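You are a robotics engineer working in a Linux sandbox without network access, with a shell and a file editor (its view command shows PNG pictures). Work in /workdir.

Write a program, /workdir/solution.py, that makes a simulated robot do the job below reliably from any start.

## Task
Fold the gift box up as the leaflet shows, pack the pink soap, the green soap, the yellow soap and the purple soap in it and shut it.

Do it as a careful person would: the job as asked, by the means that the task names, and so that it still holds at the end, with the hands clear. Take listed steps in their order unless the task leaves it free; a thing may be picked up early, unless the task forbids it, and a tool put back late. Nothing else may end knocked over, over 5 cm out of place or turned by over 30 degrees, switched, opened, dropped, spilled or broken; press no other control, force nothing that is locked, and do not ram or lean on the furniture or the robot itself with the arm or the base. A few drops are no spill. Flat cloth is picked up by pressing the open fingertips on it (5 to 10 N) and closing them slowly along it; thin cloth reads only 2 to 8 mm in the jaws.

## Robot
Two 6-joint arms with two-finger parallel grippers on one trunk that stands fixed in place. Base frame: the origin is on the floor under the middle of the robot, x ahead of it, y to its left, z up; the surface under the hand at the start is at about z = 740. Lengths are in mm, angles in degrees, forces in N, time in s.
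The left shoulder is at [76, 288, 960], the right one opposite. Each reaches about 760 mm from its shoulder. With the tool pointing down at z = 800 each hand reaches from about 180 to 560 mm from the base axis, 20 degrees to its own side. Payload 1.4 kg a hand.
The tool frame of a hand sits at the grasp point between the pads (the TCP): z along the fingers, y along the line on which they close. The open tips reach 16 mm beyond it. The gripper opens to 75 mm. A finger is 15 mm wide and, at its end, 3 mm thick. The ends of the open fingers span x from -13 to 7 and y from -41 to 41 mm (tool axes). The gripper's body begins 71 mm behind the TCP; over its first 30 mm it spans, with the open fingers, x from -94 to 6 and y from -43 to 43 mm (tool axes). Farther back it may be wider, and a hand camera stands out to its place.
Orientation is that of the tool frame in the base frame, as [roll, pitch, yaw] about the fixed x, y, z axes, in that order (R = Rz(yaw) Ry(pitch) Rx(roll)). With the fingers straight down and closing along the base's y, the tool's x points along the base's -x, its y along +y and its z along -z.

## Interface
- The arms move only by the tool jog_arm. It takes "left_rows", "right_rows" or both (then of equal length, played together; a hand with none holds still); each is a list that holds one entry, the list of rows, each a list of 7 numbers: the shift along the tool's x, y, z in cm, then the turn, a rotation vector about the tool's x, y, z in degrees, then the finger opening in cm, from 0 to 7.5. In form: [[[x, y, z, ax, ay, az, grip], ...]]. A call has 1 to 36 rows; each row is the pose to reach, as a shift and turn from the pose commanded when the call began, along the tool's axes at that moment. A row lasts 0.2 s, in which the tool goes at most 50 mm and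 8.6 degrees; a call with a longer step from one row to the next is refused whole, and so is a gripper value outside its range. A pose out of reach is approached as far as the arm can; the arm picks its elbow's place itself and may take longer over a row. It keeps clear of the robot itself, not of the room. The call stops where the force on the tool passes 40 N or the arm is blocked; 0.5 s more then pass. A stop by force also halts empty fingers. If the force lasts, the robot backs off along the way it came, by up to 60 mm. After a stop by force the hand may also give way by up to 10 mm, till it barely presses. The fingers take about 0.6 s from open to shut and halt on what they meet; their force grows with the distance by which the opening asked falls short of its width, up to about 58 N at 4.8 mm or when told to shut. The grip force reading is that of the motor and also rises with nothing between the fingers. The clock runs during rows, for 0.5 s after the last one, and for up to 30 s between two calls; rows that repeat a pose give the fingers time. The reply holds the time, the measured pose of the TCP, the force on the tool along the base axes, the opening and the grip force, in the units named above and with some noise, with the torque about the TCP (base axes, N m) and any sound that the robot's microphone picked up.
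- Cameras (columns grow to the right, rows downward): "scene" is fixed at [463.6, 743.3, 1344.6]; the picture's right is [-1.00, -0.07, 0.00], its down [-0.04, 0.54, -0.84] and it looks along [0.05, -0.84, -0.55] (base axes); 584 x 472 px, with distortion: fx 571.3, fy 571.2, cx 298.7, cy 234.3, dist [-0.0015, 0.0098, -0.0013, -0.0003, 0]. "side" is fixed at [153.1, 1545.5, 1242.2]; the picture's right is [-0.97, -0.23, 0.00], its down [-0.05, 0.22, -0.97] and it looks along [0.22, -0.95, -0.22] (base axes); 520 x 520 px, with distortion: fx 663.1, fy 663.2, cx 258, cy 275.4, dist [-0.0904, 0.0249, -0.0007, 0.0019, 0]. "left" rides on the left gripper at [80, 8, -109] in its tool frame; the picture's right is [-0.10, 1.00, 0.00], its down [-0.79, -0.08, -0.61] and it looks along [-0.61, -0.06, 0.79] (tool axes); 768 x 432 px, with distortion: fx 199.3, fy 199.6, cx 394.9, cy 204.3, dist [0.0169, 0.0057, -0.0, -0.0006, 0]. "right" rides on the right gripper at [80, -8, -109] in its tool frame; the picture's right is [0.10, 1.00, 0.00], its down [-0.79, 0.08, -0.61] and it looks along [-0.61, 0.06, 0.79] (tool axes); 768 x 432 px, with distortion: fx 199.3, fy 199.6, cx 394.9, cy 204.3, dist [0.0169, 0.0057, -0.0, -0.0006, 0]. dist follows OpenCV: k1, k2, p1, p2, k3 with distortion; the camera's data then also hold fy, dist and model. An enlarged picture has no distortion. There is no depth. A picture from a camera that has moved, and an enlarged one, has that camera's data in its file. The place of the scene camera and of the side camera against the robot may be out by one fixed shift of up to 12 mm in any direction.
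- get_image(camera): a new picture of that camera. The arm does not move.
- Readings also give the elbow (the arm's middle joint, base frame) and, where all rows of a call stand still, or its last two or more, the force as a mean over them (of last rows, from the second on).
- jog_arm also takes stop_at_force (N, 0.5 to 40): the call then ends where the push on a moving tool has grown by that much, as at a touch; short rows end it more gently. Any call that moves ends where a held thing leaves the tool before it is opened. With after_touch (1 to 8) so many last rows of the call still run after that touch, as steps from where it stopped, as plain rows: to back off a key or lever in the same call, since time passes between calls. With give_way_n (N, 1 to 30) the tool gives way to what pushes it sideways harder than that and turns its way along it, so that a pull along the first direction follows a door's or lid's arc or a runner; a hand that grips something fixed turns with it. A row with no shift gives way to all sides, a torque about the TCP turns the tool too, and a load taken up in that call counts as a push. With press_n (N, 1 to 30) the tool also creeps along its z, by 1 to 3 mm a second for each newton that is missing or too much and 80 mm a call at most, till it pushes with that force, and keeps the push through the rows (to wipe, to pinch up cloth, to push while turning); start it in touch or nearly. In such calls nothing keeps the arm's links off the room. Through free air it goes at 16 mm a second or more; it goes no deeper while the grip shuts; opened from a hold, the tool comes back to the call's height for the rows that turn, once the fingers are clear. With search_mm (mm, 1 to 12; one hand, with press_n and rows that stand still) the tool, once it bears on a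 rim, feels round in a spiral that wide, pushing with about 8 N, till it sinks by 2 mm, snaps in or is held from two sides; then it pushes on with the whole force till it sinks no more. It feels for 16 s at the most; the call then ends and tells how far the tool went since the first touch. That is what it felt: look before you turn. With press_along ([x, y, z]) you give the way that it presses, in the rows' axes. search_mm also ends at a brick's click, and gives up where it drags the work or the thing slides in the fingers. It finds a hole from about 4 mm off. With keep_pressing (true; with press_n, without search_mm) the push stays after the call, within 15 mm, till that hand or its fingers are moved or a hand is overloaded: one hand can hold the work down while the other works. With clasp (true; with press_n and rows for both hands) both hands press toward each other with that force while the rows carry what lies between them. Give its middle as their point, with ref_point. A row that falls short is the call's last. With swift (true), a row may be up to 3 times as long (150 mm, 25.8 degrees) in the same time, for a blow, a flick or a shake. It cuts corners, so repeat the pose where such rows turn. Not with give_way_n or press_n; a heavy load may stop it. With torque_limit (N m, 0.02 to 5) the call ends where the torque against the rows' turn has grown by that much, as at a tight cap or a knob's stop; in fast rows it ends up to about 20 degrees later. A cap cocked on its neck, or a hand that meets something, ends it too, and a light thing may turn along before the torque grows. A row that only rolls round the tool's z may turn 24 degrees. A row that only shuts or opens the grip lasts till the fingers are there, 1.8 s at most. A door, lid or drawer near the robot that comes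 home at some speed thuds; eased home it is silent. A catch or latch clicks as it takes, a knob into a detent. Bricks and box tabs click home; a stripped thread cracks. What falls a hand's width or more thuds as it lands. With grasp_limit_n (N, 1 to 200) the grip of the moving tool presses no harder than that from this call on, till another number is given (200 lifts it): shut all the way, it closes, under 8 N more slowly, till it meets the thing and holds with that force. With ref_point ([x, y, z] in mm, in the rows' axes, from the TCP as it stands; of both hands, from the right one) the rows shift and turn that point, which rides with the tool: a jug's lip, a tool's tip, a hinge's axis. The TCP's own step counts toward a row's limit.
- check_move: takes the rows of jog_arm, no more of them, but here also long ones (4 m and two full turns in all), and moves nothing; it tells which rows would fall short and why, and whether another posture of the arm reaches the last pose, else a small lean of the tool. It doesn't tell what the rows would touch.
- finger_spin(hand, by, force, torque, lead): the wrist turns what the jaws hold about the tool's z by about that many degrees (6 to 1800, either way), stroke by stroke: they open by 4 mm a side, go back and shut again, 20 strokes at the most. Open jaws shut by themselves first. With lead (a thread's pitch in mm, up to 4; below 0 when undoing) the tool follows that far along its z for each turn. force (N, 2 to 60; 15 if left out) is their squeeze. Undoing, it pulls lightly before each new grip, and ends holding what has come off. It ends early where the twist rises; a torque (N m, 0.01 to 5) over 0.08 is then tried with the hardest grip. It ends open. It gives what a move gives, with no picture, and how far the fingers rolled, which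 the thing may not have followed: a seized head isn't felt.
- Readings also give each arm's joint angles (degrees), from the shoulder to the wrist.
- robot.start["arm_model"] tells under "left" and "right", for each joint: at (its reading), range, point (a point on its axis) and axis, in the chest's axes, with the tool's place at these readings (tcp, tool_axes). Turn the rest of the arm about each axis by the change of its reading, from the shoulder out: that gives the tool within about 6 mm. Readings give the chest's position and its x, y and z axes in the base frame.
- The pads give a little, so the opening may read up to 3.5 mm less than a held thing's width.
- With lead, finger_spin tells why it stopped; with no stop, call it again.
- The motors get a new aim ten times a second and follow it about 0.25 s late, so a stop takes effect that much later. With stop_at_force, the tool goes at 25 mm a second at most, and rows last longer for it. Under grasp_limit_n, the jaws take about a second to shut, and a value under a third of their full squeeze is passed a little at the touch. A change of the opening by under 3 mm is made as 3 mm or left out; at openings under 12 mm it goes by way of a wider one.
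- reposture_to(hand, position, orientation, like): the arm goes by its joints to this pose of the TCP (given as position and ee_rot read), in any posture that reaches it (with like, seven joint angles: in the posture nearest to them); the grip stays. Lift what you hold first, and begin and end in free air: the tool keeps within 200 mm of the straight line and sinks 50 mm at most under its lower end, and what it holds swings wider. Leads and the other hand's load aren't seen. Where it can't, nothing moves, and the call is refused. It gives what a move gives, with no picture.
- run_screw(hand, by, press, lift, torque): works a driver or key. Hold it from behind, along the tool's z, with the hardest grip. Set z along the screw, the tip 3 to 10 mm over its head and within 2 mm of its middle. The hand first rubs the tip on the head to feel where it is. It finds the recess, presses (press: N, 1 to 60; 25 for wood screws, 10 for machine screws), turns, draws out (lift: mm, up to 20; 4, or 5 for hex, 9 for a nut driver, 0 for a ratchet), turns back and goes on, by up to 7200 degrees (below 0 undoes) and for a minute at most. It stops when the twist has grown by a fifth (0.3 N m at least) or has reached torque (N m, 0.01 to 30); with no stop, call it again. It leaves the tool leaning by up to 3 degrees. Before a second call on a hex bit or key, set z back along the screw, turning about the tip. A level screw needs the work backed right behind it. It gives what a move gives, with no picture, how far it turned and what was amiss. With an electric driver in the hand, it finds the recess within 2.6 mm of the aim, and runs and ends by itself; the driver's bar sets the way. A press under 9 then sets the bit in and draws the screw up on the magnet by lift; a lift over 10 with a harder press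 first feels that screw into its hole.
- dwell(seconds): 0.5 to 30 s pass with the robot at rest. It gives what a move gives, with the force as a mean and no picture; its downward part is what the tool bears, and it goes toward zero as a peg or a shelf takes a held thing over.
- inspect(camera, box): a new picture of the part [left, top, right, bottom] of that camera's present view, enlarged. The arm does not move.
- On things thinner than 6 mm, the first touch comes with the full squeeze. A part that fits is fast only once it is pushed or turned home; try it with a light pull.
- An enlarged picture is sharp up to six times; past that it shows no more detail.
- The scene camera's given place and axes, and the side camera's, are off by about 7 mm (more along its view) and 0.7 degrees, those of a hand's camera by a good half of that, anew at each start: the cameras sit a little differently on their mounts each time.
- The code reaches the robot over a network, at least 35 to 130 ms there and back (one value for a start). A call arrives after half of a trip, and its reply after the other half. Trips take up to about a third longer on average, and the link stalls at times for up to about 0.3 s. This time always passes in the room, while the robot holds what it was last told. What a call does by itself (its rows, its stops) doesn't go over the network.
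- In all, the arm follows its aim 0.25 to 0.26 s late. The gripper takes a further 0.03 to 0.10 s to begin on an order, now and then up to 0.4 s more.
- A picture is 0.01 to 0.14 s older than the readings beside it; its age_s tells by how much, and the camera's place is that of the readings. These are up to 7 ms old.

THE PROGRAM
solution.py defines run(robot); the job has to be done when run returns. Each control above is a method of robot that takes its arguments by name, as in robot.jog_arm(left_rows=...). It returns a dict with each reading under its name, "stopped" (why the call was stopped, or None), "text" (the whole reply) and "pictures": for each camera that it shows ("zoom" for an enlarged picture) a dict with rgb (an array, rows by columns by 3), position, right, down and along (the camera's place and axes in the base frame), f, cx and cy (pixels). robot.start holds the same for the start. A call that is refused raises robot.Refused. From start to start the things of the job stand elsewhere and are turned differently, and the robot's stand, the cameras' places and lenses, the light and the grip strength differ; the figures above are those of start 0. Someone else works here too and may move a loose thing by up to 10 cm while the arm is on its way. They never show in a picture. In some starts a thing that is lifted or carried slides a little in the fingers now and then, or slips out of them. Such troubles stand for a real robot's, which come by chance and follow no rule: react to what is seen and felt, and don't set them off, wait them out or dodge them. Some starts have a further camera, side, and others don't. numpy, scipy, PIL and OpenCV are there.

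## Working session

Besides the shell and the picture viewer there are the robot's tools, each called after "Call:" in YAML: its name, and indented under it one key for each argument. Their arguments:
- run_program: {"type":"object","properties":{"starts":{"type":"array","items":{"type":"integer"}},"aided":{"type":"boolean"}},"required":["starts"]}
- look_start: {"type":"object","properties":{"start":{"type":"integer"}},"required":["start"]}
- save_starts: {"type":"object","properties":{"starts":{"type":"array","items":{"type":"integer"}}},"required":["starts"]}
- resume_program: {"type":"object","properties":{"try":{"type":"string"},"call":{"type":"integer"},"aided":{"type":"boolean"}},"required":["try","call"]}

Start 0 reads:
clock: 0.0
left_position: [325.1, 79.8, 952.3]
left_ee_rot: [179.5, 0.0, -179.9]
left_ft_force: [-0.7, 1.1, 0.3]
left_wrist_torque: [0.03, -0.02, 0.0]
left_finger_gap: 75.1
left_finger_force: 0.1
left_joint angles: [35.6, 24.3, 0.0, 81.3, 74.7, 90.4, 35.7]
left_elbow: [165.0, 225.0, 1201.0]
right_position: [366.6, -254.1, 953.0]
right_ee_rot: [179.8, -0.1, -180.0]
right_ft_force: [0.7, -0.8, -0.2]
right_wrist_torque: [0.0, 0.0, -0.03]
right_finger_gap: 75.1
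right_finger_force: 0.0
right_joint angles: [7.3, 18.2, 0.0, 89.6, 72.3, 89.7, 7.3]
right_elbow: [162.1, -287.0, 1211.1]
chest position: [-0.1, -0.2, 959.9]
chest axes: [[1.0, 0.0, 0.0], [0.0, 1.0, 0.0], [0.0, 0.0, 1.0]]
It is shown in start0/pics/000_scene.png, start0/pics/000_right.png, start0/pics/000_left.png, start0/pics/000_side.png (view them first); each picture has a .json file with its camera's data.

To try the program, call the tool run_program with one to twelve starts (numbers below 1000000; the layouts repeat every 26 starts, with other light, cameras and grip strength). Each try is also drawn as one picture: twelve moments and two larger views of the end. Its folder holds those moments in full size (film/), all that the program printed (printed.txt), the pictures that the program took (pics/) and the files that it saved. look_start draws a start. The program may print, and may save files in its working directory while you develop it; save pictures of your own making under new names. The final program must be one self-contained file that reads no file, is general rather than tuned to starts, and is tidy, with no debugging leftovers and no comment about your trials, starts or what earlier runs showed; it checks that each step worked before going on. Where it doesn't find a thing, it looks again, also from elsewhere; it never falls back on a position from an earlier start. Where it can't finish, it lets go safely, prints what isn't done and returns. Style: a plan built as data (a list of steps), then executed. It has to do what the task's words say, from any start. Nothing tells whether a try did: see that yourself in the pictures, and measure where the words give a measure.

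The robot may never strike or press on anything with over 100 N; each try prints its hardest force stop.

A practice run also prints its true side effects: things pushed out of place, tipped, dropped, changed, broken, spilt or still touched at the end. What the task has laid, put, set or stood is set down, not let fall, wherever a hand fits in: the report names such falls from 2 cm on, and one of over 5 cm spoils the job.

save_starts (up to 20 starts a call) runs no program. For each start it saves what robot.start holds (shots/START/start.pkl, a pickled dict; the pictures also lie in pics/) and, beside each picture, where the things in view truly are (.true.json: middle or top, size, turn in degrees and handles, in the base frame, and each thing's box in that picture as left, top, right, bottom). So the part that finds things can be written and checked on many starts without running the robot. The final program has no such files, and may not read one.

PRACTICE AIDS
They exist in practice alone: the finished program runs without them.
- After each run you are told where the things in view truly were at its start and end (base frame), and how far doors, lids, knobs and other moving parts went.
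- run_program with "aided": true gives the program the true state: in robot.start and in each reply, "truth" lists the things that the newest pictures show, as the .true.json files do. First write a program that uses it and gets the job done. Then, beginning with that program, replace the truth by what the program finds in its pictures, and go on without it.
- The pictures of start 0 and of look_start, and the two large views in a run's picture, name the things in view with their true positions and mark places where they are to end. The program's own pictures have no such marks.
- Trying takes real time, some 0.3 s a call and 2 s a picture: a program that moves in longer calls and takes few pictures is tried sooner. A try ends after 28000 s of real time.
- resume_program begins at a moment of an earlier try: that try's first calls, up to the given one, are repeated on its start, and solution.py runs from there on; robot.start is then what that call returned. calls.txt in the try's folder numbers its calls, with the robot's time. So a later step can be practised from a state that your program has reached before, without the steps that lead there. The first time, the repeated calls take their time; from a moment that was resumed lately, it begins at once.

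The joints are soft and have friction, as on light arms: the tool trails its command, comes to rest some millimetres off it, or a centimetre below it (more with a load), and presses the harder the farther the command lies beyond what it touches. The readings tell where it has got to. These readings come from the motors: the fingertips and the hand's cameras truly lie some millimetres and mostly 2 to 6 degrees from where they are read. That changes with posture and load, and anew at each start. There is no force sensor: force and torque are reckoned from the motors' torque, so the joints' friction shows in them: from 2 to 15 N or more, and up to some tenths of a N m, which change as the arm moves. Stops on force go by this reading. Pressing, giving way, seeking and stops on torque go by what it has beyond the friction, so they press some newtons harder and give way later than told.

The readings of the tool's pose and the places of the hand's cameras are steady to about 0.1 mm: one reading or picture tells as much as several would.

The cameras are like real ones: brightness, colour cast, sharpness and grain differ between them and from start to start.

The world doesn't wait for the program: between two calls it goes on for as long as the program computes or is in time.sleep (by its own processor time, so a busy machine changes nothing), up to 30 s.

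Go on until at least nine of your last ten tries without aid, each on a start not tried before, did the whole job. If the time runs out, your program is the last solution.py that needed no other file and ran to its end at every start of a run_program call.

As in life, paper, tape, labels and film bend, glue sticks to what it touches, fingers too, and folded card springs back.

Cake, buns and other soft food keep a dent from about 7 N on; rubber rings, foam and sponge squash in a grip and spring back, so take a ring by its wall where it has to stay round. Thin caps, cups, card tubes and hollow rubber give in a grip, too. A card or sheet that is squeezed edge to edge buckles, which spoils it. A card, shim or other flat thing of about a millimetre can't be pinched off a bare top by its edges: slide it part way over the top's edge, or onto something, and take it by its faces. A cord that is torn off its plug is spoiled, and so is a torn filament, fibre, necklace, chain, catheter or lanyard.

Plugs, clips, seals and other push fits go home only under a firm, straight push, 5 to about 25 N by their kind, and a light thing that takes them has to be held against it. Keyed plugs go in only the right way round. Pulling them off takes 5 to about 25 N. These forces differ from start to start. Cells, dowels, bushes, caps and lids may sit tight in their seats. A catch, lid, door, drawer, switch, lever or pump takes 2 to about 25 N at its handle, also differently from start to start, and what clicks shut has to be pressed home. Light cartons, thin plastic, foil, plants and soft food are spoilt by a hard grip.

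```bash
cd /workdir; ls -laR . | head -60; nproc; free -g; python3 -c "import numpy, scipy, cv2, PIL; print(numpy.__version__, scipy.__version__, cv2.__version__)"
```

```text
.:
total 16
drwxr-xr-x  4 agent agent 4096 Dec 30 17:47 .
drwxr-xr-x 22 root  root  4096 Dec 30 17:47 ..
drwxr-xr-x  2 agent agent 4096 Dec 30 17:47 pics
drwxr-xr-x  3 agent agent 4096 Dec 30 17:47 start0

./pics:
total 8
drwxr-xr-x 2 agent agent 4096 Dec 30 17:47 .
drwxr-xr-x 4 agent agent 4096 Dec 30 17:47 ..

./start0:
total 12
drwxr-xr-x 3 agent agent 4096 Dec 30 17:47 .
drwxr-xr-x 4 agent agent 4096 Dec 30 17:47 ..
drwxr-xr-x 2 agent agent 4096 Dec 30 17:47 pics

./start0/pics:
total 1776
drwxr-xr-x 2 agent agent   4096 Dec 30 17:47 .
drwxr-xr-x 3 agent agent   4096 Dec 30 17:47 ..
-rw-r--r-- 1 agent agent    272 Jan  1  1970 000_left.json
-rw-r--r-- 1 agent agent 524183 Jan  1  1970 000_left.png
-rw-r--r-- 1 agent agent    273 Jan  1  1970 000_right.json
-rw-r--r-- 1 agent agent 448140 Jan  1  1970 000_right.png
-rw-r--r-- 1 agent agent    277 Jan  1  1970 000_scene.json
-rw-r--r-- 1 agent agent 433485 Jan  1  1970 000_scene.png
-rw-r--r-- 1 agent agent    275 Jan  1  1970 000_side.json
-rw-r--r-- 1 agent agent 382509 Jan  1  1970 000_side.png
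2
               total        used        free      shared  buff/cache   available
Mem:               3           0           3           0           0           3
Swap:              0           0           0
2.3.5 1.16.1 4.12.0
```

View /workdir/start0/pics/000_scene.png

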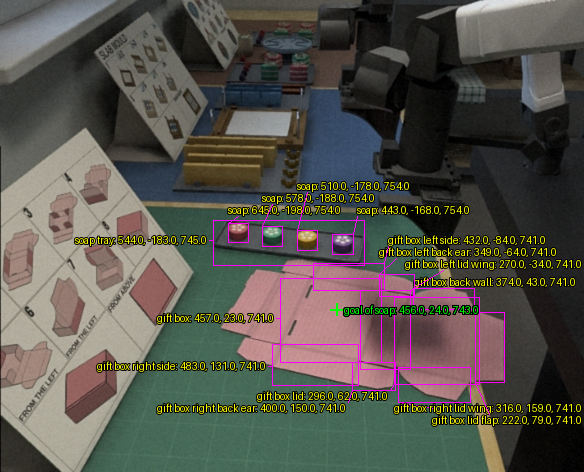

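View /workdir/start0/pics/000_right.png

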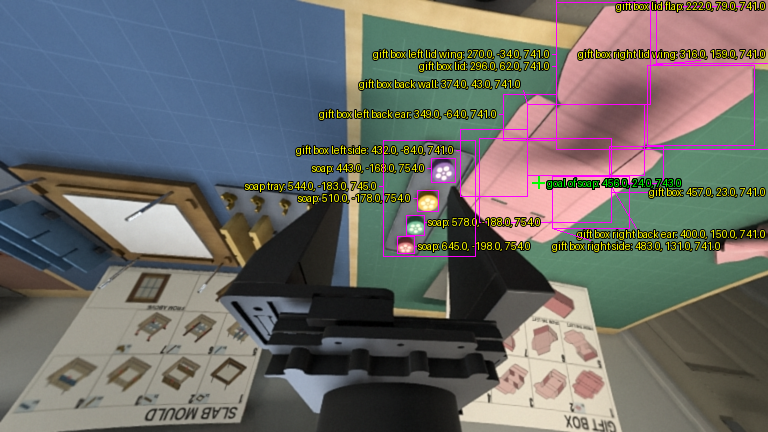

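View /workdir/start0/pics/000_left.png

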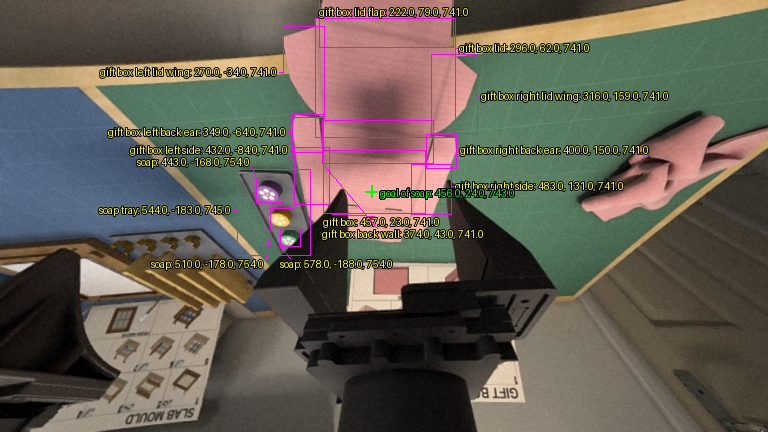

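View /workdir/start0/pics/000_side.png

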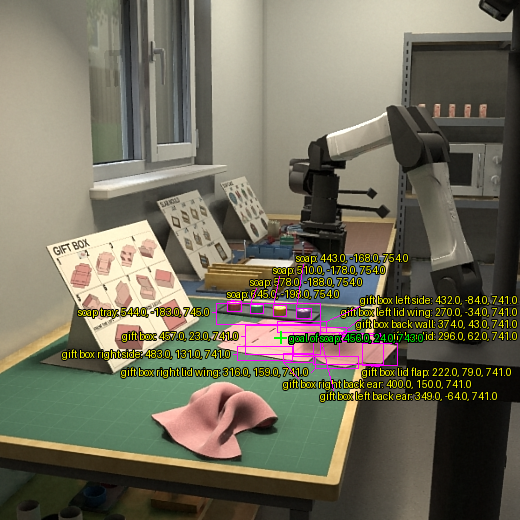

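Call:
save_starts:
  starts: [0,1,2,3,4,5,6,7,8,9,10,11,12]

```text
shots/0: start.pkl, pics/000_scene.true.json, pics/000_right.true.json, pics/000_left.true.json, pics/000_side.true.json
shots/1: start.pkl, pics/000_scene.true.json, pics/000_right.true.json, pics/000_left.true.json, pics/000_side.true.json
shots/2: start.pkl, pics/000_scene.true.json, pics/000_right.true.json, pics/000_left.true.json, pics/000_side.true.json
shots/3: start.pkl, pics/000_scene.true.json, pics/000_right.true.json, pics/000_left.true.json, pics/000_side.true.json
shots/4: start.pkl, pics/000_scene.true.json, pics/000_right.true.json, pics/000_left.true.json, pics/000_side.true.json
shots/5: start.pkl, pics/000_scene.true.json, pics/000_right.true.json, pics/000_left.true.json, pics/000_side.true.json
shots/6: start.pkl, pics/000_scene.true.json, pics/000_right.true.json, pics/000_left.true.json, pics/000_side.true.json
shots/7: start.pkl, pics/000_scene.true.json, pics/000_right.true.json, pics/000_left.true.json, pics/000_side.true.json
shots/8: start.pkl, pics/000_scene.true.json, pics/000_right.true.json, pics/000_left.true.json, pics/000_side.true.json
shots/9: start.pkl, pics/000_scene.true.json, pics/000_right.true.json, pics/000_left.true.json, pics/000_side.true.json
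shots/10: start.pkl, pics/000_scene.true.json, pics/000_right.true.json, pics/000_left.true.json, pics/000_side.true.json
shots/11: start.pkl, pics/000_scene.true.json, pics/000_right.true.json, pics/000_left.true.json, pics/000_side.true.json
shots/12: start.pkl, pics/000_scene.true.json, pics/000_right.true.json, pics/000_left.true.json, pics/000_side.true.json
```

```bash
cd /workdir; cat start0/pics/*.json; ls -R shots | head -40
```

```text
{"position": [245.4, 86.2, 1061.2], "right": [0.0973, 0.9952, 0.0076], "down": [0.7873, -0.0816, 0.6111], "along": [0.6088, -0.0535, -0.7915], "f": 199.3, "cx": 394.9, "cy": 204.3, "fy": 199.6, "dist": [0.0169, 0.0057, -0.0, -0.0006, 0], "model": "radial", "age_s": 0.042}{"position": [286.2, -262.1, 1062.5], "right": [-0.0958, 0.9954, 0.0039], "down": [0.7879, 0.0735, 0.6114], "along": [0.6082, 0.0617, -0.7914], "f": 199.3, "cx": 394.9, "cy": 204.3, "fy": 199.6, "dist": [0.0169, 0.0057, -0.0, -0.0006, 0], "model": "radial", "age_s": 0.032}{"position": [463.6, 743.3, 1344.6], "right": [-0.9978, -0.0656, 0.0], "down": [-0.0358, 0.5446, -0.8379], "along": [0.0549, -0.8361, -0.5458], "f": 571.3, "cx": 298.7, "cy": 234.3, "fy": 571.2, "dist": [-0.0015, 0.0098, -0.0013, -0.0003, 0], "model": "radial", "age_s": 0.025}{"position": [153.1, 1545.5, 1242.2], "right": [-0.9741, -0.2263, 0.0], "down": [-0.0503, 0.2163, -0.975], "along": [0.2207, -0.9497, -0.2221], "f": 663.1, "cx": 258.0, "cy": 275.4, "fy": 663.2, "dist": [-0.0904, 0.0249, -0.0007, 0.0019, 0], "model": "radial", "age_s": 0.03}shots:
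0
1
10
11
12
2
3
4
5
6
7
8
9

shots/0:
pics
start.pkl

shots/0/pics:
000_left.json
000_left.png
000_left.true.json
000_right.json
000_right.png
000_right.true.json
000_scene.json
000_scene.png
000_scene.true.json
000_side.json
000_side.png
000_side.true.json

shots/1:
pics
start.pkl

shots/1/pics:
000_left.json
000_left.png
```

Call:
save_starts:
  starts: [13,14,15,16,17,18,19,20,21,22,23,24,25]

```text
shots/13: start.pkl, pics/000_scene.true.json, pics/000_right.true.json, pics/000_left.true.json, pics/000_side.true.json
shots/14: start.pkl, pics/000_scene.true.json, pics/000_right.true.json, pics/000_left.true.json, pics/000_side.true.json
shots/15: start.pkl, pics/000_scene.true.json, pics/000_right.true.json, pics/000_left.true.json, pics/000_side.true.json
shots/16: start.pkl, pics/000_scene.true.json, pics/000_right.true.json, pics/000_left.true.json, pics/000_side.true.json
shots/17: start.pkl, pics/000_scene.true.json, pics/000_right.true.json, pics/000_left.true.json, pics/000_side.true.json
shots/18: start.pkl, pics/000_scene.true.json, pics/000_right.true.json, pics/000_left.true.json, pics/000_side.true.json
shots/19: start.pkl, pics/000_scene.true.json, pics/000_right.true.json, pics/000_left.true.json, pics/000_side.true.json
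shots/20: start.pkl, pics/000_scene.true.json, pics/000_right.true.json, pics/000_left.true.json, pics/000_side.true.json
shots/21: start.pkl, pics/000_scene.true.json, pics/000_right.true.json, pics/000_left.true.json, pics/000_side.true.json
shots/22: start.pkl, pics/000_scene.true.json, pics/000_right.true.json, pics/000_left.true.json, pics/000_side.true.json
shots/23: start.pkl, pics/000_scene.true.json, pics/000_right.true.json, pics/000_left.true.json, pics/000_side.true.json
shots/24: start.pkl, pics/000_scene.true.json, pics/000_right.true.json, pics/000_left.true.json, pics/000_side.true.json
shots/25: start.pkl, pics/000_scene.true.json, pics/000_right.true.json, pics/000_left.true.json, pics/000_side.true.json
```

```bash
cd /workdir; cat shots/0/pics/000_scene.true.json; python3 -c "
import pickle
s=pickle.load(open('shots/0/start.pkl','rb'))
for k,v in s.items():
    if k=='pictures':
        for c,p in v.items(): print(c,{a:(b if a!='rgb' else b.shape) for a,b in p.items()})
    else: print(k,':',v)
"
```

```text
{"time_s": 0.0, "things": [{"name": "gift box", "centre": [457.0, 23.0, 741.0], "size": [173.0, 123.0, 3.0], "yaw": 77.0, "tilt": 0, "foot_top_z": [740.0, 743.0], "box": [280, 278, 381, 362]}, {"name": "soap", "centre": [645.0, -198.0, 754.0], "size": [38.0, 38.0, 20.0], "yaw": -99.0, "tilt": 0, "foot_top_z": [744.0, 764.0], "box": [228, 223, 248, 242]}, {"name": "gift box inside", "top": [456.0, 24.0, 743.0], "size": [146.0, 86.0], "yaw": 77.0}, {"name": "soap", "centre": [578.0, -188.0, 754.0], "size": [38.0, 38.0, 20.0], "yaw": -59.0, "tilt": 0, "foot_top_z": [744.0, 764.0], "box": [262, 226, 282, 246]}, {"name": "soap", "centre": [510.0, -178.0, 754.0], "size": [38.0, 38.0, 20.0], "yaw": -19.0, "tilt": 0, "foot_top_z": [744.0, 764.0], "box":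 [297, 230, 317, 250]}, {"name": "soap", "centre": [443.0, -168.0, 754.0], "size": [38.0, 38.0, 20.0], "yaw": 21.0, "tilt": 0, "foot_top_z": [744.0, 764.0], "box": [332, 234, 353, 254]}, {"name": "gift box lid", "centre": [296.0, 62.0, 741.0], "moves": "turns", "axis": [0.23, 0.97, 0.0], "pivot": [351.0, 49.0, 741.0], "now": -0.0, "shut_open": [90.0, 0.0], "box": [394, 297, 479, 384]}, {"name": "gift box back wall", "centre": [374.0, 43.0, 741.0], "moves": "turns", "axis": [0.23, 0.97, 0.0], "pivot": [398.0, 38.0, 741.0], "now": -0.0, "shut_open": [90.0, 0.0], "box": [360, 290, 410, 369]}, {"name": "gift box right lid wing", "centre": [316.0, 159.0, 741.0], "handles": [[308.0, 176.0, 741.0]], "moves": "turns", "axis": [0.97, -0.23, 0.0], "pivot": [315.0, 142.0, 741.0], "now": 0.0, "shut_open": [90.0, 0.0], "box": [398, 367, 470, 402]}, {"name": "gift box lid flap", "centre": [222.0, 79.0, 741.0], "handles": [[210.0, 82.0, 741.0]], "moves": "turns", "axis": [0.23, 0.97, 0.0], "pivot": [241.0, 75.0, 741.0], "now": -0.0, "shut_open": [90.0, 0.0], "box": [475, 312, 504, 382]}, {"name": "gift box right back ear", "centre": [400.0, 150.0, 741.0], "handles": [[379.0, 151.0, 741.0]], "moves": "turns", "axis": [0.23, 0.97, 0.0], "pivot": [427.0, 145.0, 741.0], "now": 0.0, "shut_open": [90.0, 0.0], "box": [352, 362, 395, 390]}, {"name": "gift box left lid wing", "centre": [270.0, -34.0, 741.0], "handles": [[256.0, -46.0, 741.0]], "moves": "turns", "axis": [-0.97, 0.23, 0.0], "pivot": [277.0, -18.0, 741.0], "now": 0.0, "shut_open": [90.0, 0.0], "box": [413, 288, 474, 309]}, {"name": "gift box left back ear", "centre": [349.0, -64.0, 741.0], "handles": [[331.0, -50.0, 741.0]], "moves": "turns", "axis": [0.23, 0.97, 0.0], "pivot": [375.0, -71.0, 741.0], "now": 0.0, "shut_open": [90.0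, 0.0], "box": [379, 274, 414, 296]}, {"name": "gift box right side", "centre": [483.0, 131.0, 741.0], "moves": "turns", "axis": [0.97, -0.23, 0.0], "pivot": [477.0, 107.0, 741.0], "now": -0.0, "shut_open": [90.0, 0.0], "box": [272, 344, 358, 385]}, {"name": "gift box left side", "centre": [432.0, -84.0, 741.0], "moves": "turns", "axis": [-0.97, 0.23, 0.0], "pivot": [437.0, -61.0, 741.0], "now": 0.0, "shut_open": [90.0, 0.0], "box": [313, 263, 384, 290]}, {"name": "soap tray", "centre": [544.0, -183.0, 745.0], "size": [90.0, 280.0, 11.0], "yaw": 81.0, "tilt": 0, "foot_top_z": [740.0, 751.0], "box": [213, 220, 364, 265]}]}stopped : None
text : clock: 0.0
left_position: [325.1, 79.8, 952.3]
left_ee_rot: [179.5, 0.0, -179.9]
left_ft_force: [-0.7, 1.1, 0.3]
left_wrist_torque: [0.03, -0.02, 0.0]
left_finger_gap: 75.1
left_finger_force: 0.1
left_joint angles: [35.6, 24.3, 0.0, 81.3, 74.7, 90.4, 35.7]
left_elbow: [165.0, 225.0, 1201.0]
right_position: [366.6, -254.1, 953.0]
right_ee_rot: [179.8, -0.1, -180.0]
right_ft_force: [0.7, -0.8, -0.2]
right_wrist_torque: [0.0, 0.0, -0.03]
right_finger_gap: 75.1
right_finger_force: 0.0
right_joint angles: [7.3, 18.2, 0.0, 89.6, 72.3, 89.7, 7.3]
right_elbow: [162.1, -287.0, 1211.1]
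chest position: [-0.1, -0.2, 959.9]
chest axes: [[1.0, 0.0, 0.0], [0.0, 1.0, 0.0], [0.0, 0.0, 1.0]]
clock : 0.0
left_position : [325.1, 79.8, 952.3]
left_ee_rot : [179.5, 0.0, -179.9]
left_ft_force : [-0.7, 1.1, 0.3]
left_wrist_torque : [0.03, -0.02, 0.0]
left_finger_gap : 75.1
left_finger_force : 0.1
left_joint angles : [35.6, 24.3, 0.0, 81.3, 74.7, 90.4, 35.7]
left_elbow : [165.0, 225.0, 1201.0]
right_position : [366.6, -254.1, 953.0]
right_ee_rot : [179.8, -0.1, -180.0]
right_ft_force : [0.7, -0.8, -0.2]
right_wrist_torque : [0.0, 0.0, -0.03]
right_finger_gap : 75.1
right_finger_force : 0.0
right_joint angles : [7.3, 18.2, 0.0, 89.6, 72.3, 89.7, 7.3]
right_elbow : [162.1, -287.0, 1211.1]
chest position : [-0.1, -0.2, 959.9]
chest axes : [[1.0, 0.0, 0.0], [0.0, 1.0, 0.0], [0.0, 0.0, 1.0]]
scene {'position': array([ 463.6,  743.3, 1344.6]), 'right': array([-0.9978, -0.0656,  0.    ]), 'down': array([-0.0358,  0.5446, -0.8379]), 'along': array([ 0.0549, -0.8361, -0.5458]), 'f': 571.3, 'cx': 298.7, 'cy': 234.3, 'fy': 571.2, 'dist': array([-0.0015,  0.0098, -0.0013, -0.0003,  0.    ]), 'model': 'radial', 'age_s': 0.025, 'rgb': (472, 584, 3)}
right {'position': array([ 286.2, -262.1, 1062.5]), 'right': array([-0.0958,  0.9954,  0.0039]), 'down': array([0.7879, 0.0735, 0.6114]), 'along': array([ 0.6082,  0.0617, -0.7914]), 'f': 199.3, 'cx': 394.9, 'cy': 204.3, 'fy': 199.6, 'dist': array([ 0.0169,  0.0057, -0.    , -0.0006,  0.    ]), 'model': 'radial', 'age_s': 0.032, 'rgb': (432, 768, 3)}
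left {'position': array([ 245.4,   86.2, 1061.2]), 'right': array([0.0973, 0.9952, 0.0076]), 'down': array([ 0.7873, -0.0816,  0.6111]), 'along': array([ 0.6088, -0.0535, -0.7915]), 'f': 199.3, 'cx': 394.9, 'cy': 204.3, 'fy': 199.6, 'dist': array([ 0.0169,  0.0057, -0.    , -0.0006,  0.    ]), 'model': 'radial', 'age_s': 0.042, 'rgb': (432, 768, 3)}
side {'position': array([ 153.1, 1545.5, 1242.2]), 'right': array([-0.9741, -0.2263,  0.    ]), 'down': array([-0.0503,  0.2163, -0.975 ]), 'along': array([ 0.2207, -0.9497, -0.2221]), 'f': 663.1, 'cx': 258.0, 'cy': 275.4, 'fy': 663.2, 'dist': array([-0.0904,  0.0249, -0.0007,  0.0019,  0.    ]), 'model': 'radial', 'age_s': 0.03, 'rgb': (520, 520, 3)}
arm_model : {'left': {'at': [35.6, 24.28, 0.0, 81.29, 74.72, 90.35, 35.69], 'range': [[-148.0, 173.0], [-88.0, 118.0], [0.0, 0.0], [2.0, 175.0], [-88.0, 88.0], [2.0, 178.0], [-118.0, 118.0]], 'point': [[60.0, 300.0, -40.9], [76.2, 288.3, 0.0], [76.2, 288.3, 0.0], [164.5, 225.1, 240.7], [369.5, 78.4, 232.7], [401.3, 55.6, 158.5], [369.2, 78.9, 123.4]], 'axis': [[0.0, 0.0, -1.0], [0.5822, 0.8131, 0.0], [0.0, 0.0, 0.0], [0.5822, 0.8131, 0.0], [0.5822, 0.8131, 0.0], [0.8131, -0.5822, -0.005], [0.0005, -0.0079, 1.0]], 'slides': [False, False, False, False, False, False, False], 'tcp': [325.1, 79.8, -7.6], 'tool_axes': [[-1.0, -0.0014, 0.0005], [-0.0014, 1.0, 0.0079], [-0.0005, 0.0079, -1.0]]}, 'right': {'at': [7.33, 18.18, 0.0, 89.58, 72.29, 89.74, 7.35], 'range': [[-148.0, 173.0], [-88.0, 118.0], [0.0, 0.0], [2.0, 175.0], [-88.0, 88.0], [2.0, 178.0], [-118.0, 118.0]], 'point': [[60.0, -300.0, -40.9], [79.8, -297.4, 0.0], [79.8, -297.4, 0.0], [161.5, -286.9, 250.8], [411.1, -254.8, 233.2], [450.2, -249.8, 159.2], [411.0, -254.7, 123.9]], 'axis': [[0.0, 0.0, 1.0], [-0.1275, 0.9918, 0.0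], [0.0, 0.0, 0.0], [-0.1275, 0.9918, 0.0], [-0.1275, 0.9918, 0.0], [-0.9918, -0.1275, 0.0009], [-0.0015, 0.0043, -1.0]], 'slides': [False, False, False, False, False, False, False], 'tcp': [366.8, -254.1, -7.0], 'tool_axes': [[-1.0, 0.0004, 0.0015], [0.0004, 1.0, 0.0043], [-0.0015, 0.0043, -1.0]]}}
```

```bash
cd /workdir; mkdir -p tmp; cat > tools_m.py <<'E'
import sys
from PIL import Image, ImageDraw
def montage(files, out, cols=4, scale=1.0, labels=None):
    ims=[Image.open(f).convert('RGB') if isinstance(f,str) else f for f in files]
    ims=[i.resize((int(i.width*scale),int(i.height*scale)),Image.LANCZOS) for i in ims]
    w=max(i.width for i in ims);h=max(i.height for i in ims)
    rows=(len(ims)+cols-1)//cols
    M=Image.new('RGB',(w*cols,h*rows))
    d=ImageDraw.Draw(M)
    for k,i in enumerate(ims):
        M.paste(i,((k%cols)*w,(k//cols)*h))
        lab=labels[k] if labels else (files[k][-34:] if isinstance(files[k],str) else str(k))
        d.text(((k%cols)*w+3,(k//cols)*h+3),lab,fill=(255,255,0))
    M.save(out)
if __name__=='__main__':
    montage(sys.argv[4:],sys.argv[1],int(sys.argv[2]),float(sys.argv[3]))
E
python3 tools_m.py tmp/a.png 4 0.75 $(for i in $(seq 0 11); do echo shots/$i/pics/000_scene.png; done)
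python3 tools_m.py tmp/b.png 4 0.75 $(for i in $(seq 12 25); do echo shots/$i/pics/000_scene.png; done)
python3 -c "
import json,pickle,numpy as np
for i in range(26):
    T={}
    soaps=[]
    for c in ['scene','left','right','side']:
        for t in json.load(open(f'shots/{i}/pics/000_{c}.true.json'))['things']:
            if t['name']=='soap':
                if t['centre'] not in soaps: soaps.append(t['centre'])
            T[t['name']]=t
    s=pickle.load(open(f'shots/{i}/start.pkl','rb'))
    b=T['gift box']
    print(i,b['centre'],b['size'],b['yaw'],'lid',T['gift box lid']['centre'][:2],'tray',T['soap tray']['centre'],T['soap tray']['yaw'],T['soap tray']['size'],len(soaps),T['soap']['size'], s['left_position'],s['right_position'],s['scene']['position'] if 'scene' in s else '', s['side']['position'])
    if i==0: print(list(T))
"
```

```text
Traceback (most recent call last):
  File "<string>", line 13, in <module>
    print(i,b['centre'],b['size'],b['yaw'],'lid',T['gift box lid']['centre'][:2],'tray',T['soap tray']['centre'],T['soap tray']['yaw'],T['soap tray']['size'],len(soaps),T['soap']['size'], s['left_position'],s['right_position'],s['scene']['position'] if 'scene' in s else '', s['side']['position'])
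                                                                                                                                                                                                                                                                                   ~^^^^^^^^
KeyError: 'side'
```

View /workdir/tmp/a.png

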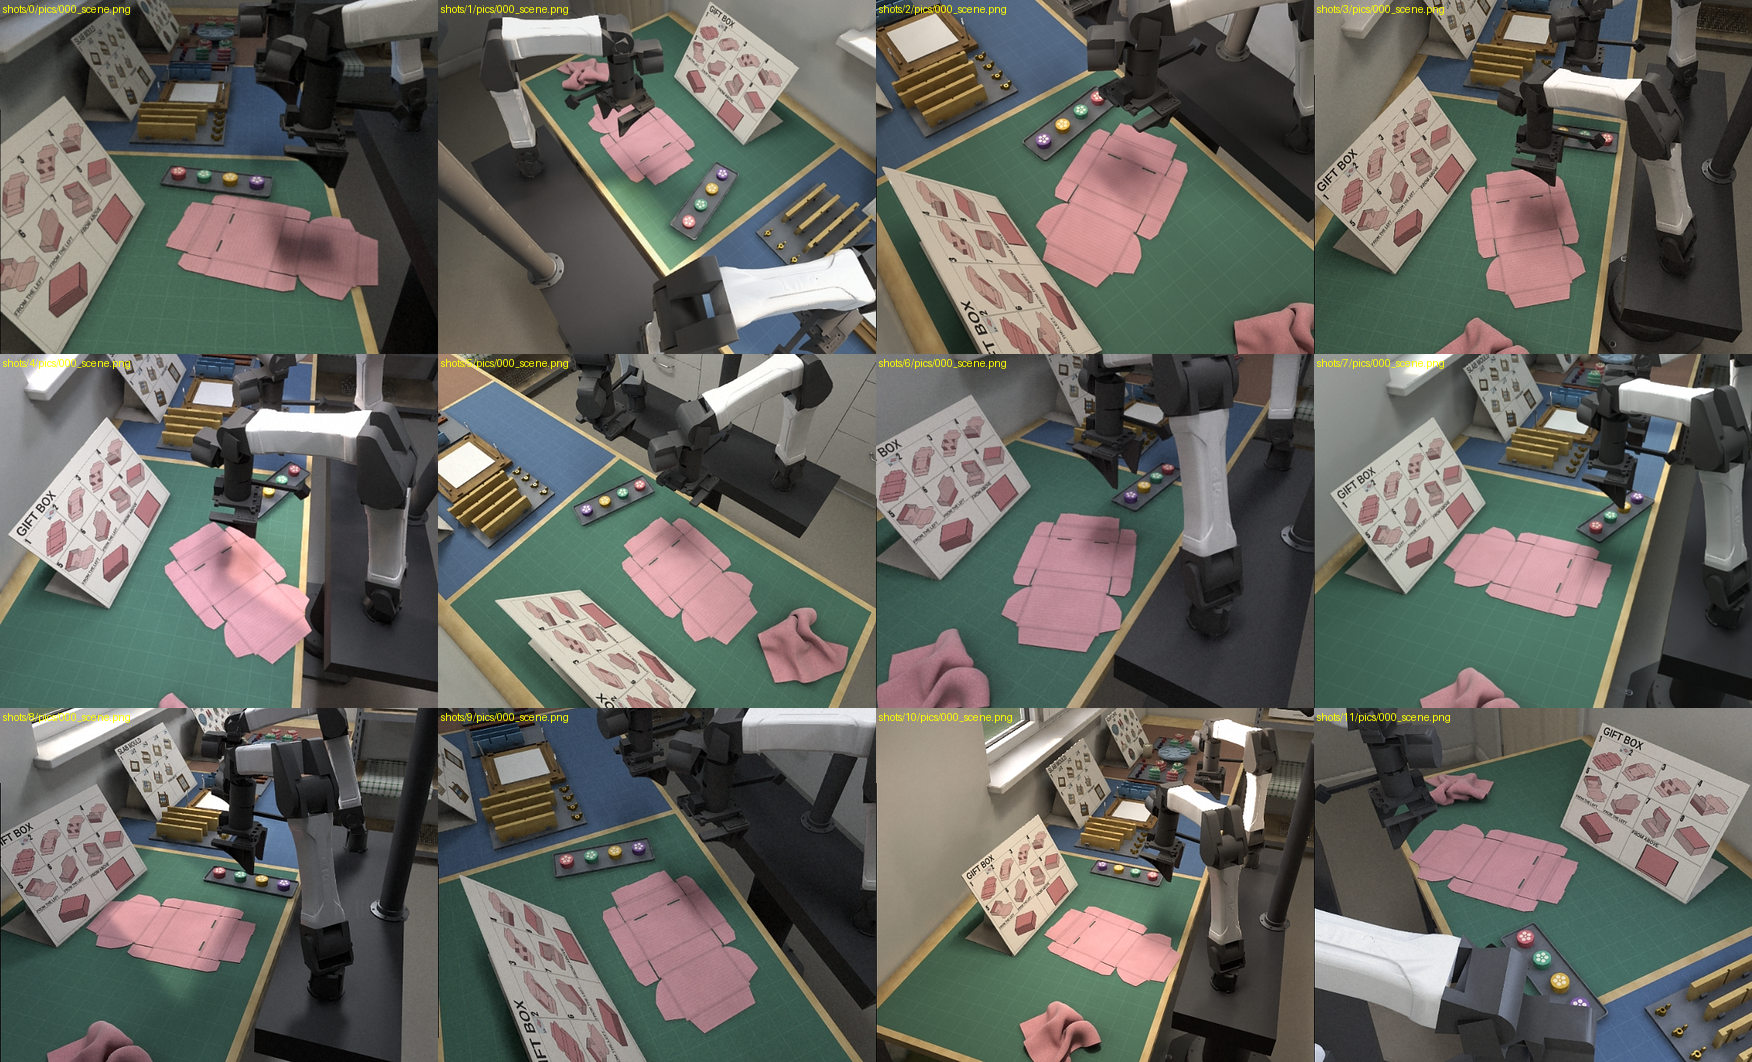

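```bash
cd /workdir; python3 -c "
import json,pickle,numpy as np,os
for i in range(26):
    T={}
    soaps=[]
    for c in ['scene','left','right','side']:
        if not os.path.exists(f'shots/{i}/pics/000_{c}.true.json'): continue
        for t in json.load(open(f'shots/{i}/pics/000_{c}.true.json'))['things']:
            if t['name']=='soap':
                if t['centre'] not in soaps: soaps.append(t['centre'])
            T[t['name']]=t
    s=pickle.load(open(f'shots/{i}/start.pkl','rb'))
    b=T['gift box']
    d=np.array(T['gift box lid']['centre'][:2])-b['centre'][:2]
    print(i,b['centre'],b['size'],b['yaw'],'liddir %.0f'%np.degrees(np.arctan2(d[1],d[0])),'tray',T['soap tray']['centre'][:2],T['soap tray']['yaw'],len(soaps), s['left_position'],s['right_position'],s['pictures']['scene']['position'],s['pictures']['scene']['rgb'].shape[:2],s['pictures']['left']['rgb'].shape[:2],s['pictures']['left']['f'], 'side' in s['pictures'])
    if i==0: print(list(T))
"
cat > solution.py <<'E'
import numpy as np
from PIL import Image
def run(robot):
    p=robot.start['pictures']['scene']
    boxes={11:[[330,10,584,260],[360,40,470,130],[450,50,570,150],[340,90,460,190],[430,120,550,230]],1:[[300,0,500,190]]}
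    for k,b in enumerate(boxes[11]):
        r=robot.inspect(camera='scene',box=b)
        print(r['text']); print({a:(v if a!='rgb' else v.shape) for a,v in r['pictures']['zoom'].items()})
E
```

```text
0 [457.0, 23.0, 741.0] [173.0, 123.0, 3.0] 77.0 liddir 166 tray [544.0, -183.0] 81.0 4 [325.1, 79.8, 952.3] [366.6, -254.1, 953.0] [ 463.6  743.3 1344.6] (472, 584) (432, 768) 199.3 True
['gift box', 'soap', 'gift box inside', 'gift box lid', 'gift box back wall', 'gift box right lid wing', 'gift box lid flap', 'gift box right back ear', 'gift box left lid wing', 'gift box left back ear', 'gift box right side', 'gift box left side', 'soap tray']Traceback (most recent call last):
  File "<string>", line 14, in <module>
    d=np.array(T['gift box lid']['centre'][:2])-b['centre'][:2]
               ~^^^^^^^^^^^^^^^^
KeyError: 'gift box lid'
```

Call:
run_program:
  starts: [11]
  aided: true

```text
start 11: the program ran to its end; ended at 1 s after 5 calls; force stops 0; side effects: none; picture: runs/003_start11/film.png
truly, at the start (base frame, mm): gift box middle [577.0, 180.0, 741.0], turned 41.0 degrees; soap middle [505.0, -68.0, 754.0], turned 5.0 degrees; gift box inside top [576.0, 181.0, 743.0], turned 41.0 degrees; soap middle [511.0, -136.0, 754.0], turned 45.0 degrees; soap middle [517.0, -204.0, 754.0], turned 85.0 degrees; soap middle [523.0, -272.0, 754.0], turned 125.0 degrees; gift box left lid wing middle [390.0, 241.0, 741.0], turned to 0.0 degrees (shut 90.0, open 0.0); gift box left back ear middle [437.0, 171.0, 741.0], turned to 0.0 degrees (shut 90.0, open 0.0); gift box left side middle [493.0, 107.0, 741.0], turned to -0.0 degrees (shut 90.0, open 0.0); gift box lid middle [467.0, 305.0, 741.0], turned to -0.0 degrees (shut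 90.0, open 0.0); gift box back wall middle [520.0, 244.0, 741.0], turned to -0.0 degrees (shut 90.0, open 0.0); gift box lid flap middle [417.0, 362.0, 741.0], turned to 0.0 degrees (shut 90.0, open 0.0); gift box left front ear middle [551.0, 41.0, 741.0], turned to -0.0 degrees (shut 90.0, open 0.0); gift box front wall middle [633.0, 115.0, 741.0], turned to -0.0 degrees (shut 90.0, open 0.0); gift box right lid wing middle [540.0, 372.0, 741.0], turned to 0.0 degrees (shut 90.0, open 0.0); gift box wall top middle [651.0, 94.0, 741.0], turned to -0.0 degrees (shut 90.0, open 0.0)
truly, at the end (base frame, mm): gift box middle [577.0, 180.0, 741.0], turned 41.0 degrees; soap middle [505.0, -68.0, 754.0], turned 5.0 degrees; gift box inside top [576.0, 181.0, 743.0], turned 41.0 degrees; soap middle [511.0, -136.0, 754.0], turned 45.0 degrees; soap middle [517.0, -204.0, 754.0], turned 85.0 degrees; soap middle [523.0, -272.0, 754.0], turned 125.0 degrees; gift box left lid wing middle [390.0, 241.0, 741.0], turned to 0.0 degrees (shut 90.0, open 0.0); gift box left back ear middle [437.0, 171.0, 741.0], turned to 0.0 degrees (shut 90.0, open 0.0); gift box left side middle [493.0, 107.0, 741.0], turned to -0.0 degrees (shut 90.0, open 0.0); gift box lid middle [467.0, 305.0, 741.0], turned to -0.0 degrees (shut 90.0, open 0.0); gift box back wall middle [520.0, 244.0, 741.0], turned to -0.0 degrees (shut 90.0, open 0.0); gift box lid flap middle [417.0, 362.0, 741.0], turned to 0.0 degrees (shut 90.0, open 0.0); gift box left front ear middle [551.0, 41.0, 741.0], turned to -0.0 degrees (shut 90.0, open 0.0); gift box front wall middle [633.0, 115.0, 741.0], turned to -0.0 degrees (shut 90.0, open 0.0); gift box right lid wing middle [540.0, 372.0, 741.0], turned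 to 0.0 degrees (shut 90.0, open 0.0); gift box wall top middle [651.0, 94.0, 741.0], turned to -0.0 degrees (shut 90.0, open 0.0)
truly, parts that move: gift box left lid wing turns from 90 (shut) to 0 (open) degrees: 0 at the start, 0 to 0 on the way, 0 at the end; gift box left back ear turns from 90 (shut) to 0 (open) degrees: 0 at the start, 0 to 0 on the way, 0 at the end; gift box left side turns from 90 (shut) to 0 (open) degrees: -0 at the start, -0 to -0 on the way, -0 at the end; gift box lid turns from 90 (shut) to 0 (open) degrees: -0 at the start, -0 to -0 on the way, -0 at the end; gift box back wall turns from 90 (shut) to 0 (open) degrees: -0 at the start, -0 to -0 on the way, -0 at the end; gift box lid flap turns from 90 (shut) to 0 (open) degrees: 0 at the start, 0 to 0 on the way, 0 at the end; gift box left front ear turns from 90 (shut) to 0 (open) degrees: -0 at the start, -0 to -0 on the way, -0 at the end; gift box front wall turns from 90 (shut) to 0 (open) degrees: -0 at the start, -0 to -0 on the way, -0 at the end
1.90 times; it has an f, cx and cy of its own
{'position': array([ 236.6, -682.5, 1562.8]), 'right': array([ 0.8956, -0.445 ,  0.    ]), 'down': array([-0.3027, -0.6092, -0.733 ]), 'along': array([ 0.3261,  0.6564, -0.6802]), 'f': 1217.6, 'cx': 17.1, 'cy': 425.6, 'age_s': 0.064, 'rgb': (475, 584, 3)}
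5.28 times; it has an f, cx and cy of its own
{'position': array([ 236.6, -682.5, 1562.8]), 'right': array([ 0.8956, -0.445 ,  0.    ]), 'down': array([-0.3027, -0.6092, -0.733 ]), 'along': array([ 0.3261,  0.6564, -0.6802]), 'f': 3385.3, 'cx': -322.4, 'cy': 1025.4, 'age_s': 0.107, 'rgb': (475, 584, 3)}
4.75 times; it has an f, cx and cy of its own
{'position': array([ 236.6, -682.5, 1562.8]), 'right': array([ 0.8956, -0.445 ,  0.    ]), 'down': array([-0.3027, -0.6092, -0.733 ]), 'along': array([ 0.3261,  0.6564, -0.6802]), 'f': 3046.4, 'cx': -712.2, 'cy': 874.9, 'age_s': 0.084, 'rgb': (475, 584, 3)}
4.75 times; it has an f, cx and cy of its own
{'position': array([ 236.6, -682.5, 1562.8]), 'right': array([ 0.8956, -0.445 ,  0.    ]), 'down': array([-0.3027, -0.6092, -0.733 ]), 'along': array([ 0.3261,  0.6564, -0.6802]), 'f': 3043.9, 'cx': -189.3, 'cy': 685.0, 'age_s': 0.061, 'rgb': (475, 584, 3)}
4.31 times; it has an f, cx and cy of its own
{'position': array([ 236.6, -682.5, 1562.8]), 'right': array([ 0.8956, -0.445 ,  0.    ]), 'down': array([-0.3027, -0.6092, -0.733 ]), 'along': array([ 0.3261,  0.6564, -0.6802]), 'f': 2765.2, 'cx': -533.6, 'cy': 492.9, 'age_s': 0.057, 'rgb': (475, 584, 3)}
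```

```bash
cd /workdir; ls -R runs/003_start11; python3 tools_m.py tmp/a.png 3 1.0 runs/003_start11/pics/*zoom*.png
```

```text
runs/003_start11:
calls.txt
film
film.png
pics
printed.txt
solution.py

runs/003_start11/film:
00_0s.png
01_0s.png
02_0s.png
03_0s.png
04_0s.png
05_0s.png
06_1s.png
07_1s.png
08_1s.png
09_1s.png
10_1s.png
11_1s.png

runs/003_start11/pics:
000_left.json
000_left.png
000_right.json
000_right.png
000_scene.json
000_scene.png
000_side.json
000_side.png
001_zoom.json
001_zoom.png
002_zoom.json
002_zoom.png
003_zoom.json
003_zoom.png
004_zoom.json
004_zoom.png
005_zoom.json
005_zoom.png
```

View /workdir/tmp/a.png

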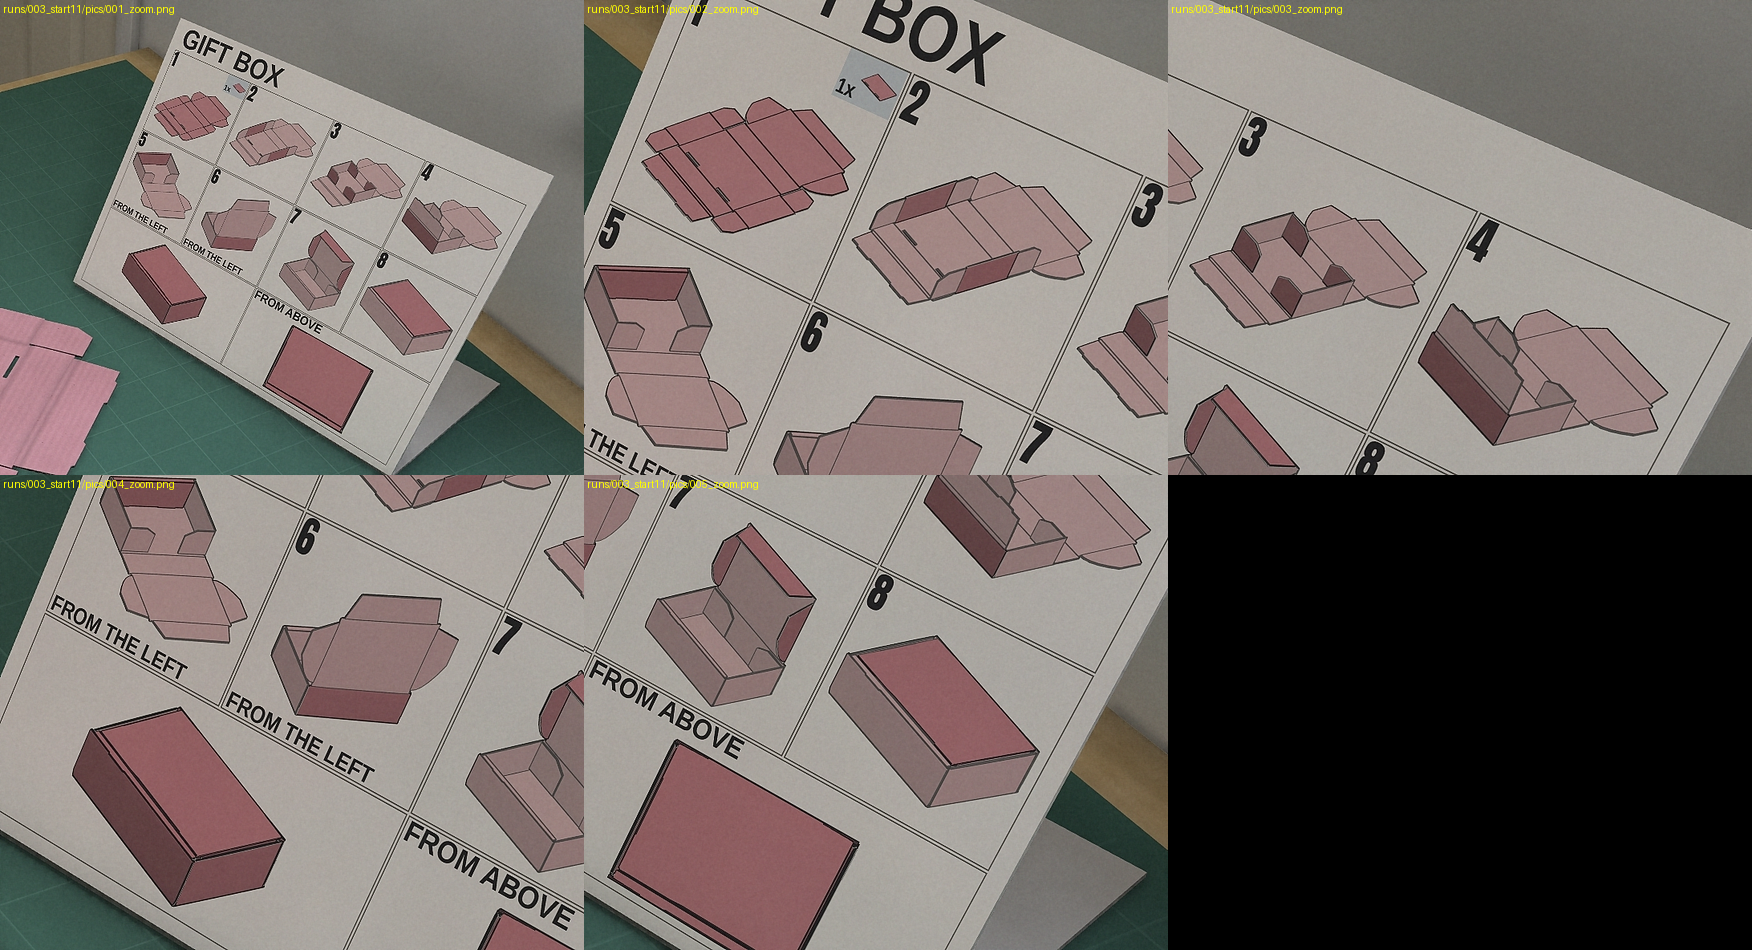

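```bash
cd /workdir; cat > tmp/geo.py <<'E'
import json,pickle,numpy as np,os
parts={}
for i in range(26):
    T={}
    soaps=[]
    for c in ['scene','left','right','side']:
        if not os.path.exists(f'shots/{i}/pics/000_{c}.true.json'): continue
        for t in json.load(open(f'shots/{i}/pics/000_{c}.true.json'))['things']:
            if t['name']=='soap':
                if t['centre'] not in soaps: soaps.append(t['centre'])
            T[t['name']]=t
    s=pickle.load(open(f'shots/{i}/start.pkl','rb'))
    b=T['gift box']
    y=np.radians(b['yaw'])
    R=np.array([[np.cos(y),-np.sin(y),0],[np.sin(y),np.cos(y),0],[0,0,1]])
    for n,t in T.items():
        if 'pivot' in t:
            f=lambda p:R.T@(np.array(p)-b['centre'])
            parts.setdefault(n,[]).append(np.r_[f(t['centre']),f(t['pivot']),R.T@np.array(t['axis']),t['shut_open'],f(t['handles'][0]) if 'handles' in t else [0,0,0]])
    print(i,b['centre'],b['size'],b['yaw'],'tray',T['soap tray']['centre'][:2],T['soap tray']['yaw'],len(soaps), s['left_position'],s['right_position'],s['pictures']['scene']['position'],s['pictures']['scene']['rgb'].shape[:2],s['pictures']['left']['rgb'].shape[:2],s['pictures']['left']['f'], 'side' in s['pictures'],[n for n in T if not n.startswith(('gift','soap'))])
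np.set_printoptions(suppress=True,precision=1,linewidth=200)
for n,v in parts.items():
    v=np.array(v);print(n.ljust(26),len(v),v.mean(0),v.std(0).max())
E
python3 tmp/geo.py
```

```text
0 [457.0, 23.0, 741.0] [173.0, 123.0, 3.0] 77.0 tray [544.0, -183.0] 81.0 4 [325.1, 79.8, 952.3] [366.6, -254.1, 953.0] [ 463.6  743.3 1344.6] (472, 584) (432, 768) 199.3 True []Traceback (most recent call last):
  File "/workdir/tmp/geo.py", line 20, in <module>
    print(i,b['centre'],b['size'],b['yaw'],'tray',T['soap tray']['centre'][:2],T['soap tray']['yaw'],len(soaps), s['left_position'],s['right_position'],s['pictures']['scene']['position'],s['pictures']['scene']['rgb'].shape[:2],s['pictures']['left']['rgb'].shape[:2],s['pictures']['left']['f'], 'side' in s['pictures'],[n for n in T if not n.startswith(('gift','soap'))])
                                                  ~^^^^^^^^^^^^^
KeyError: 'soap tray'
```

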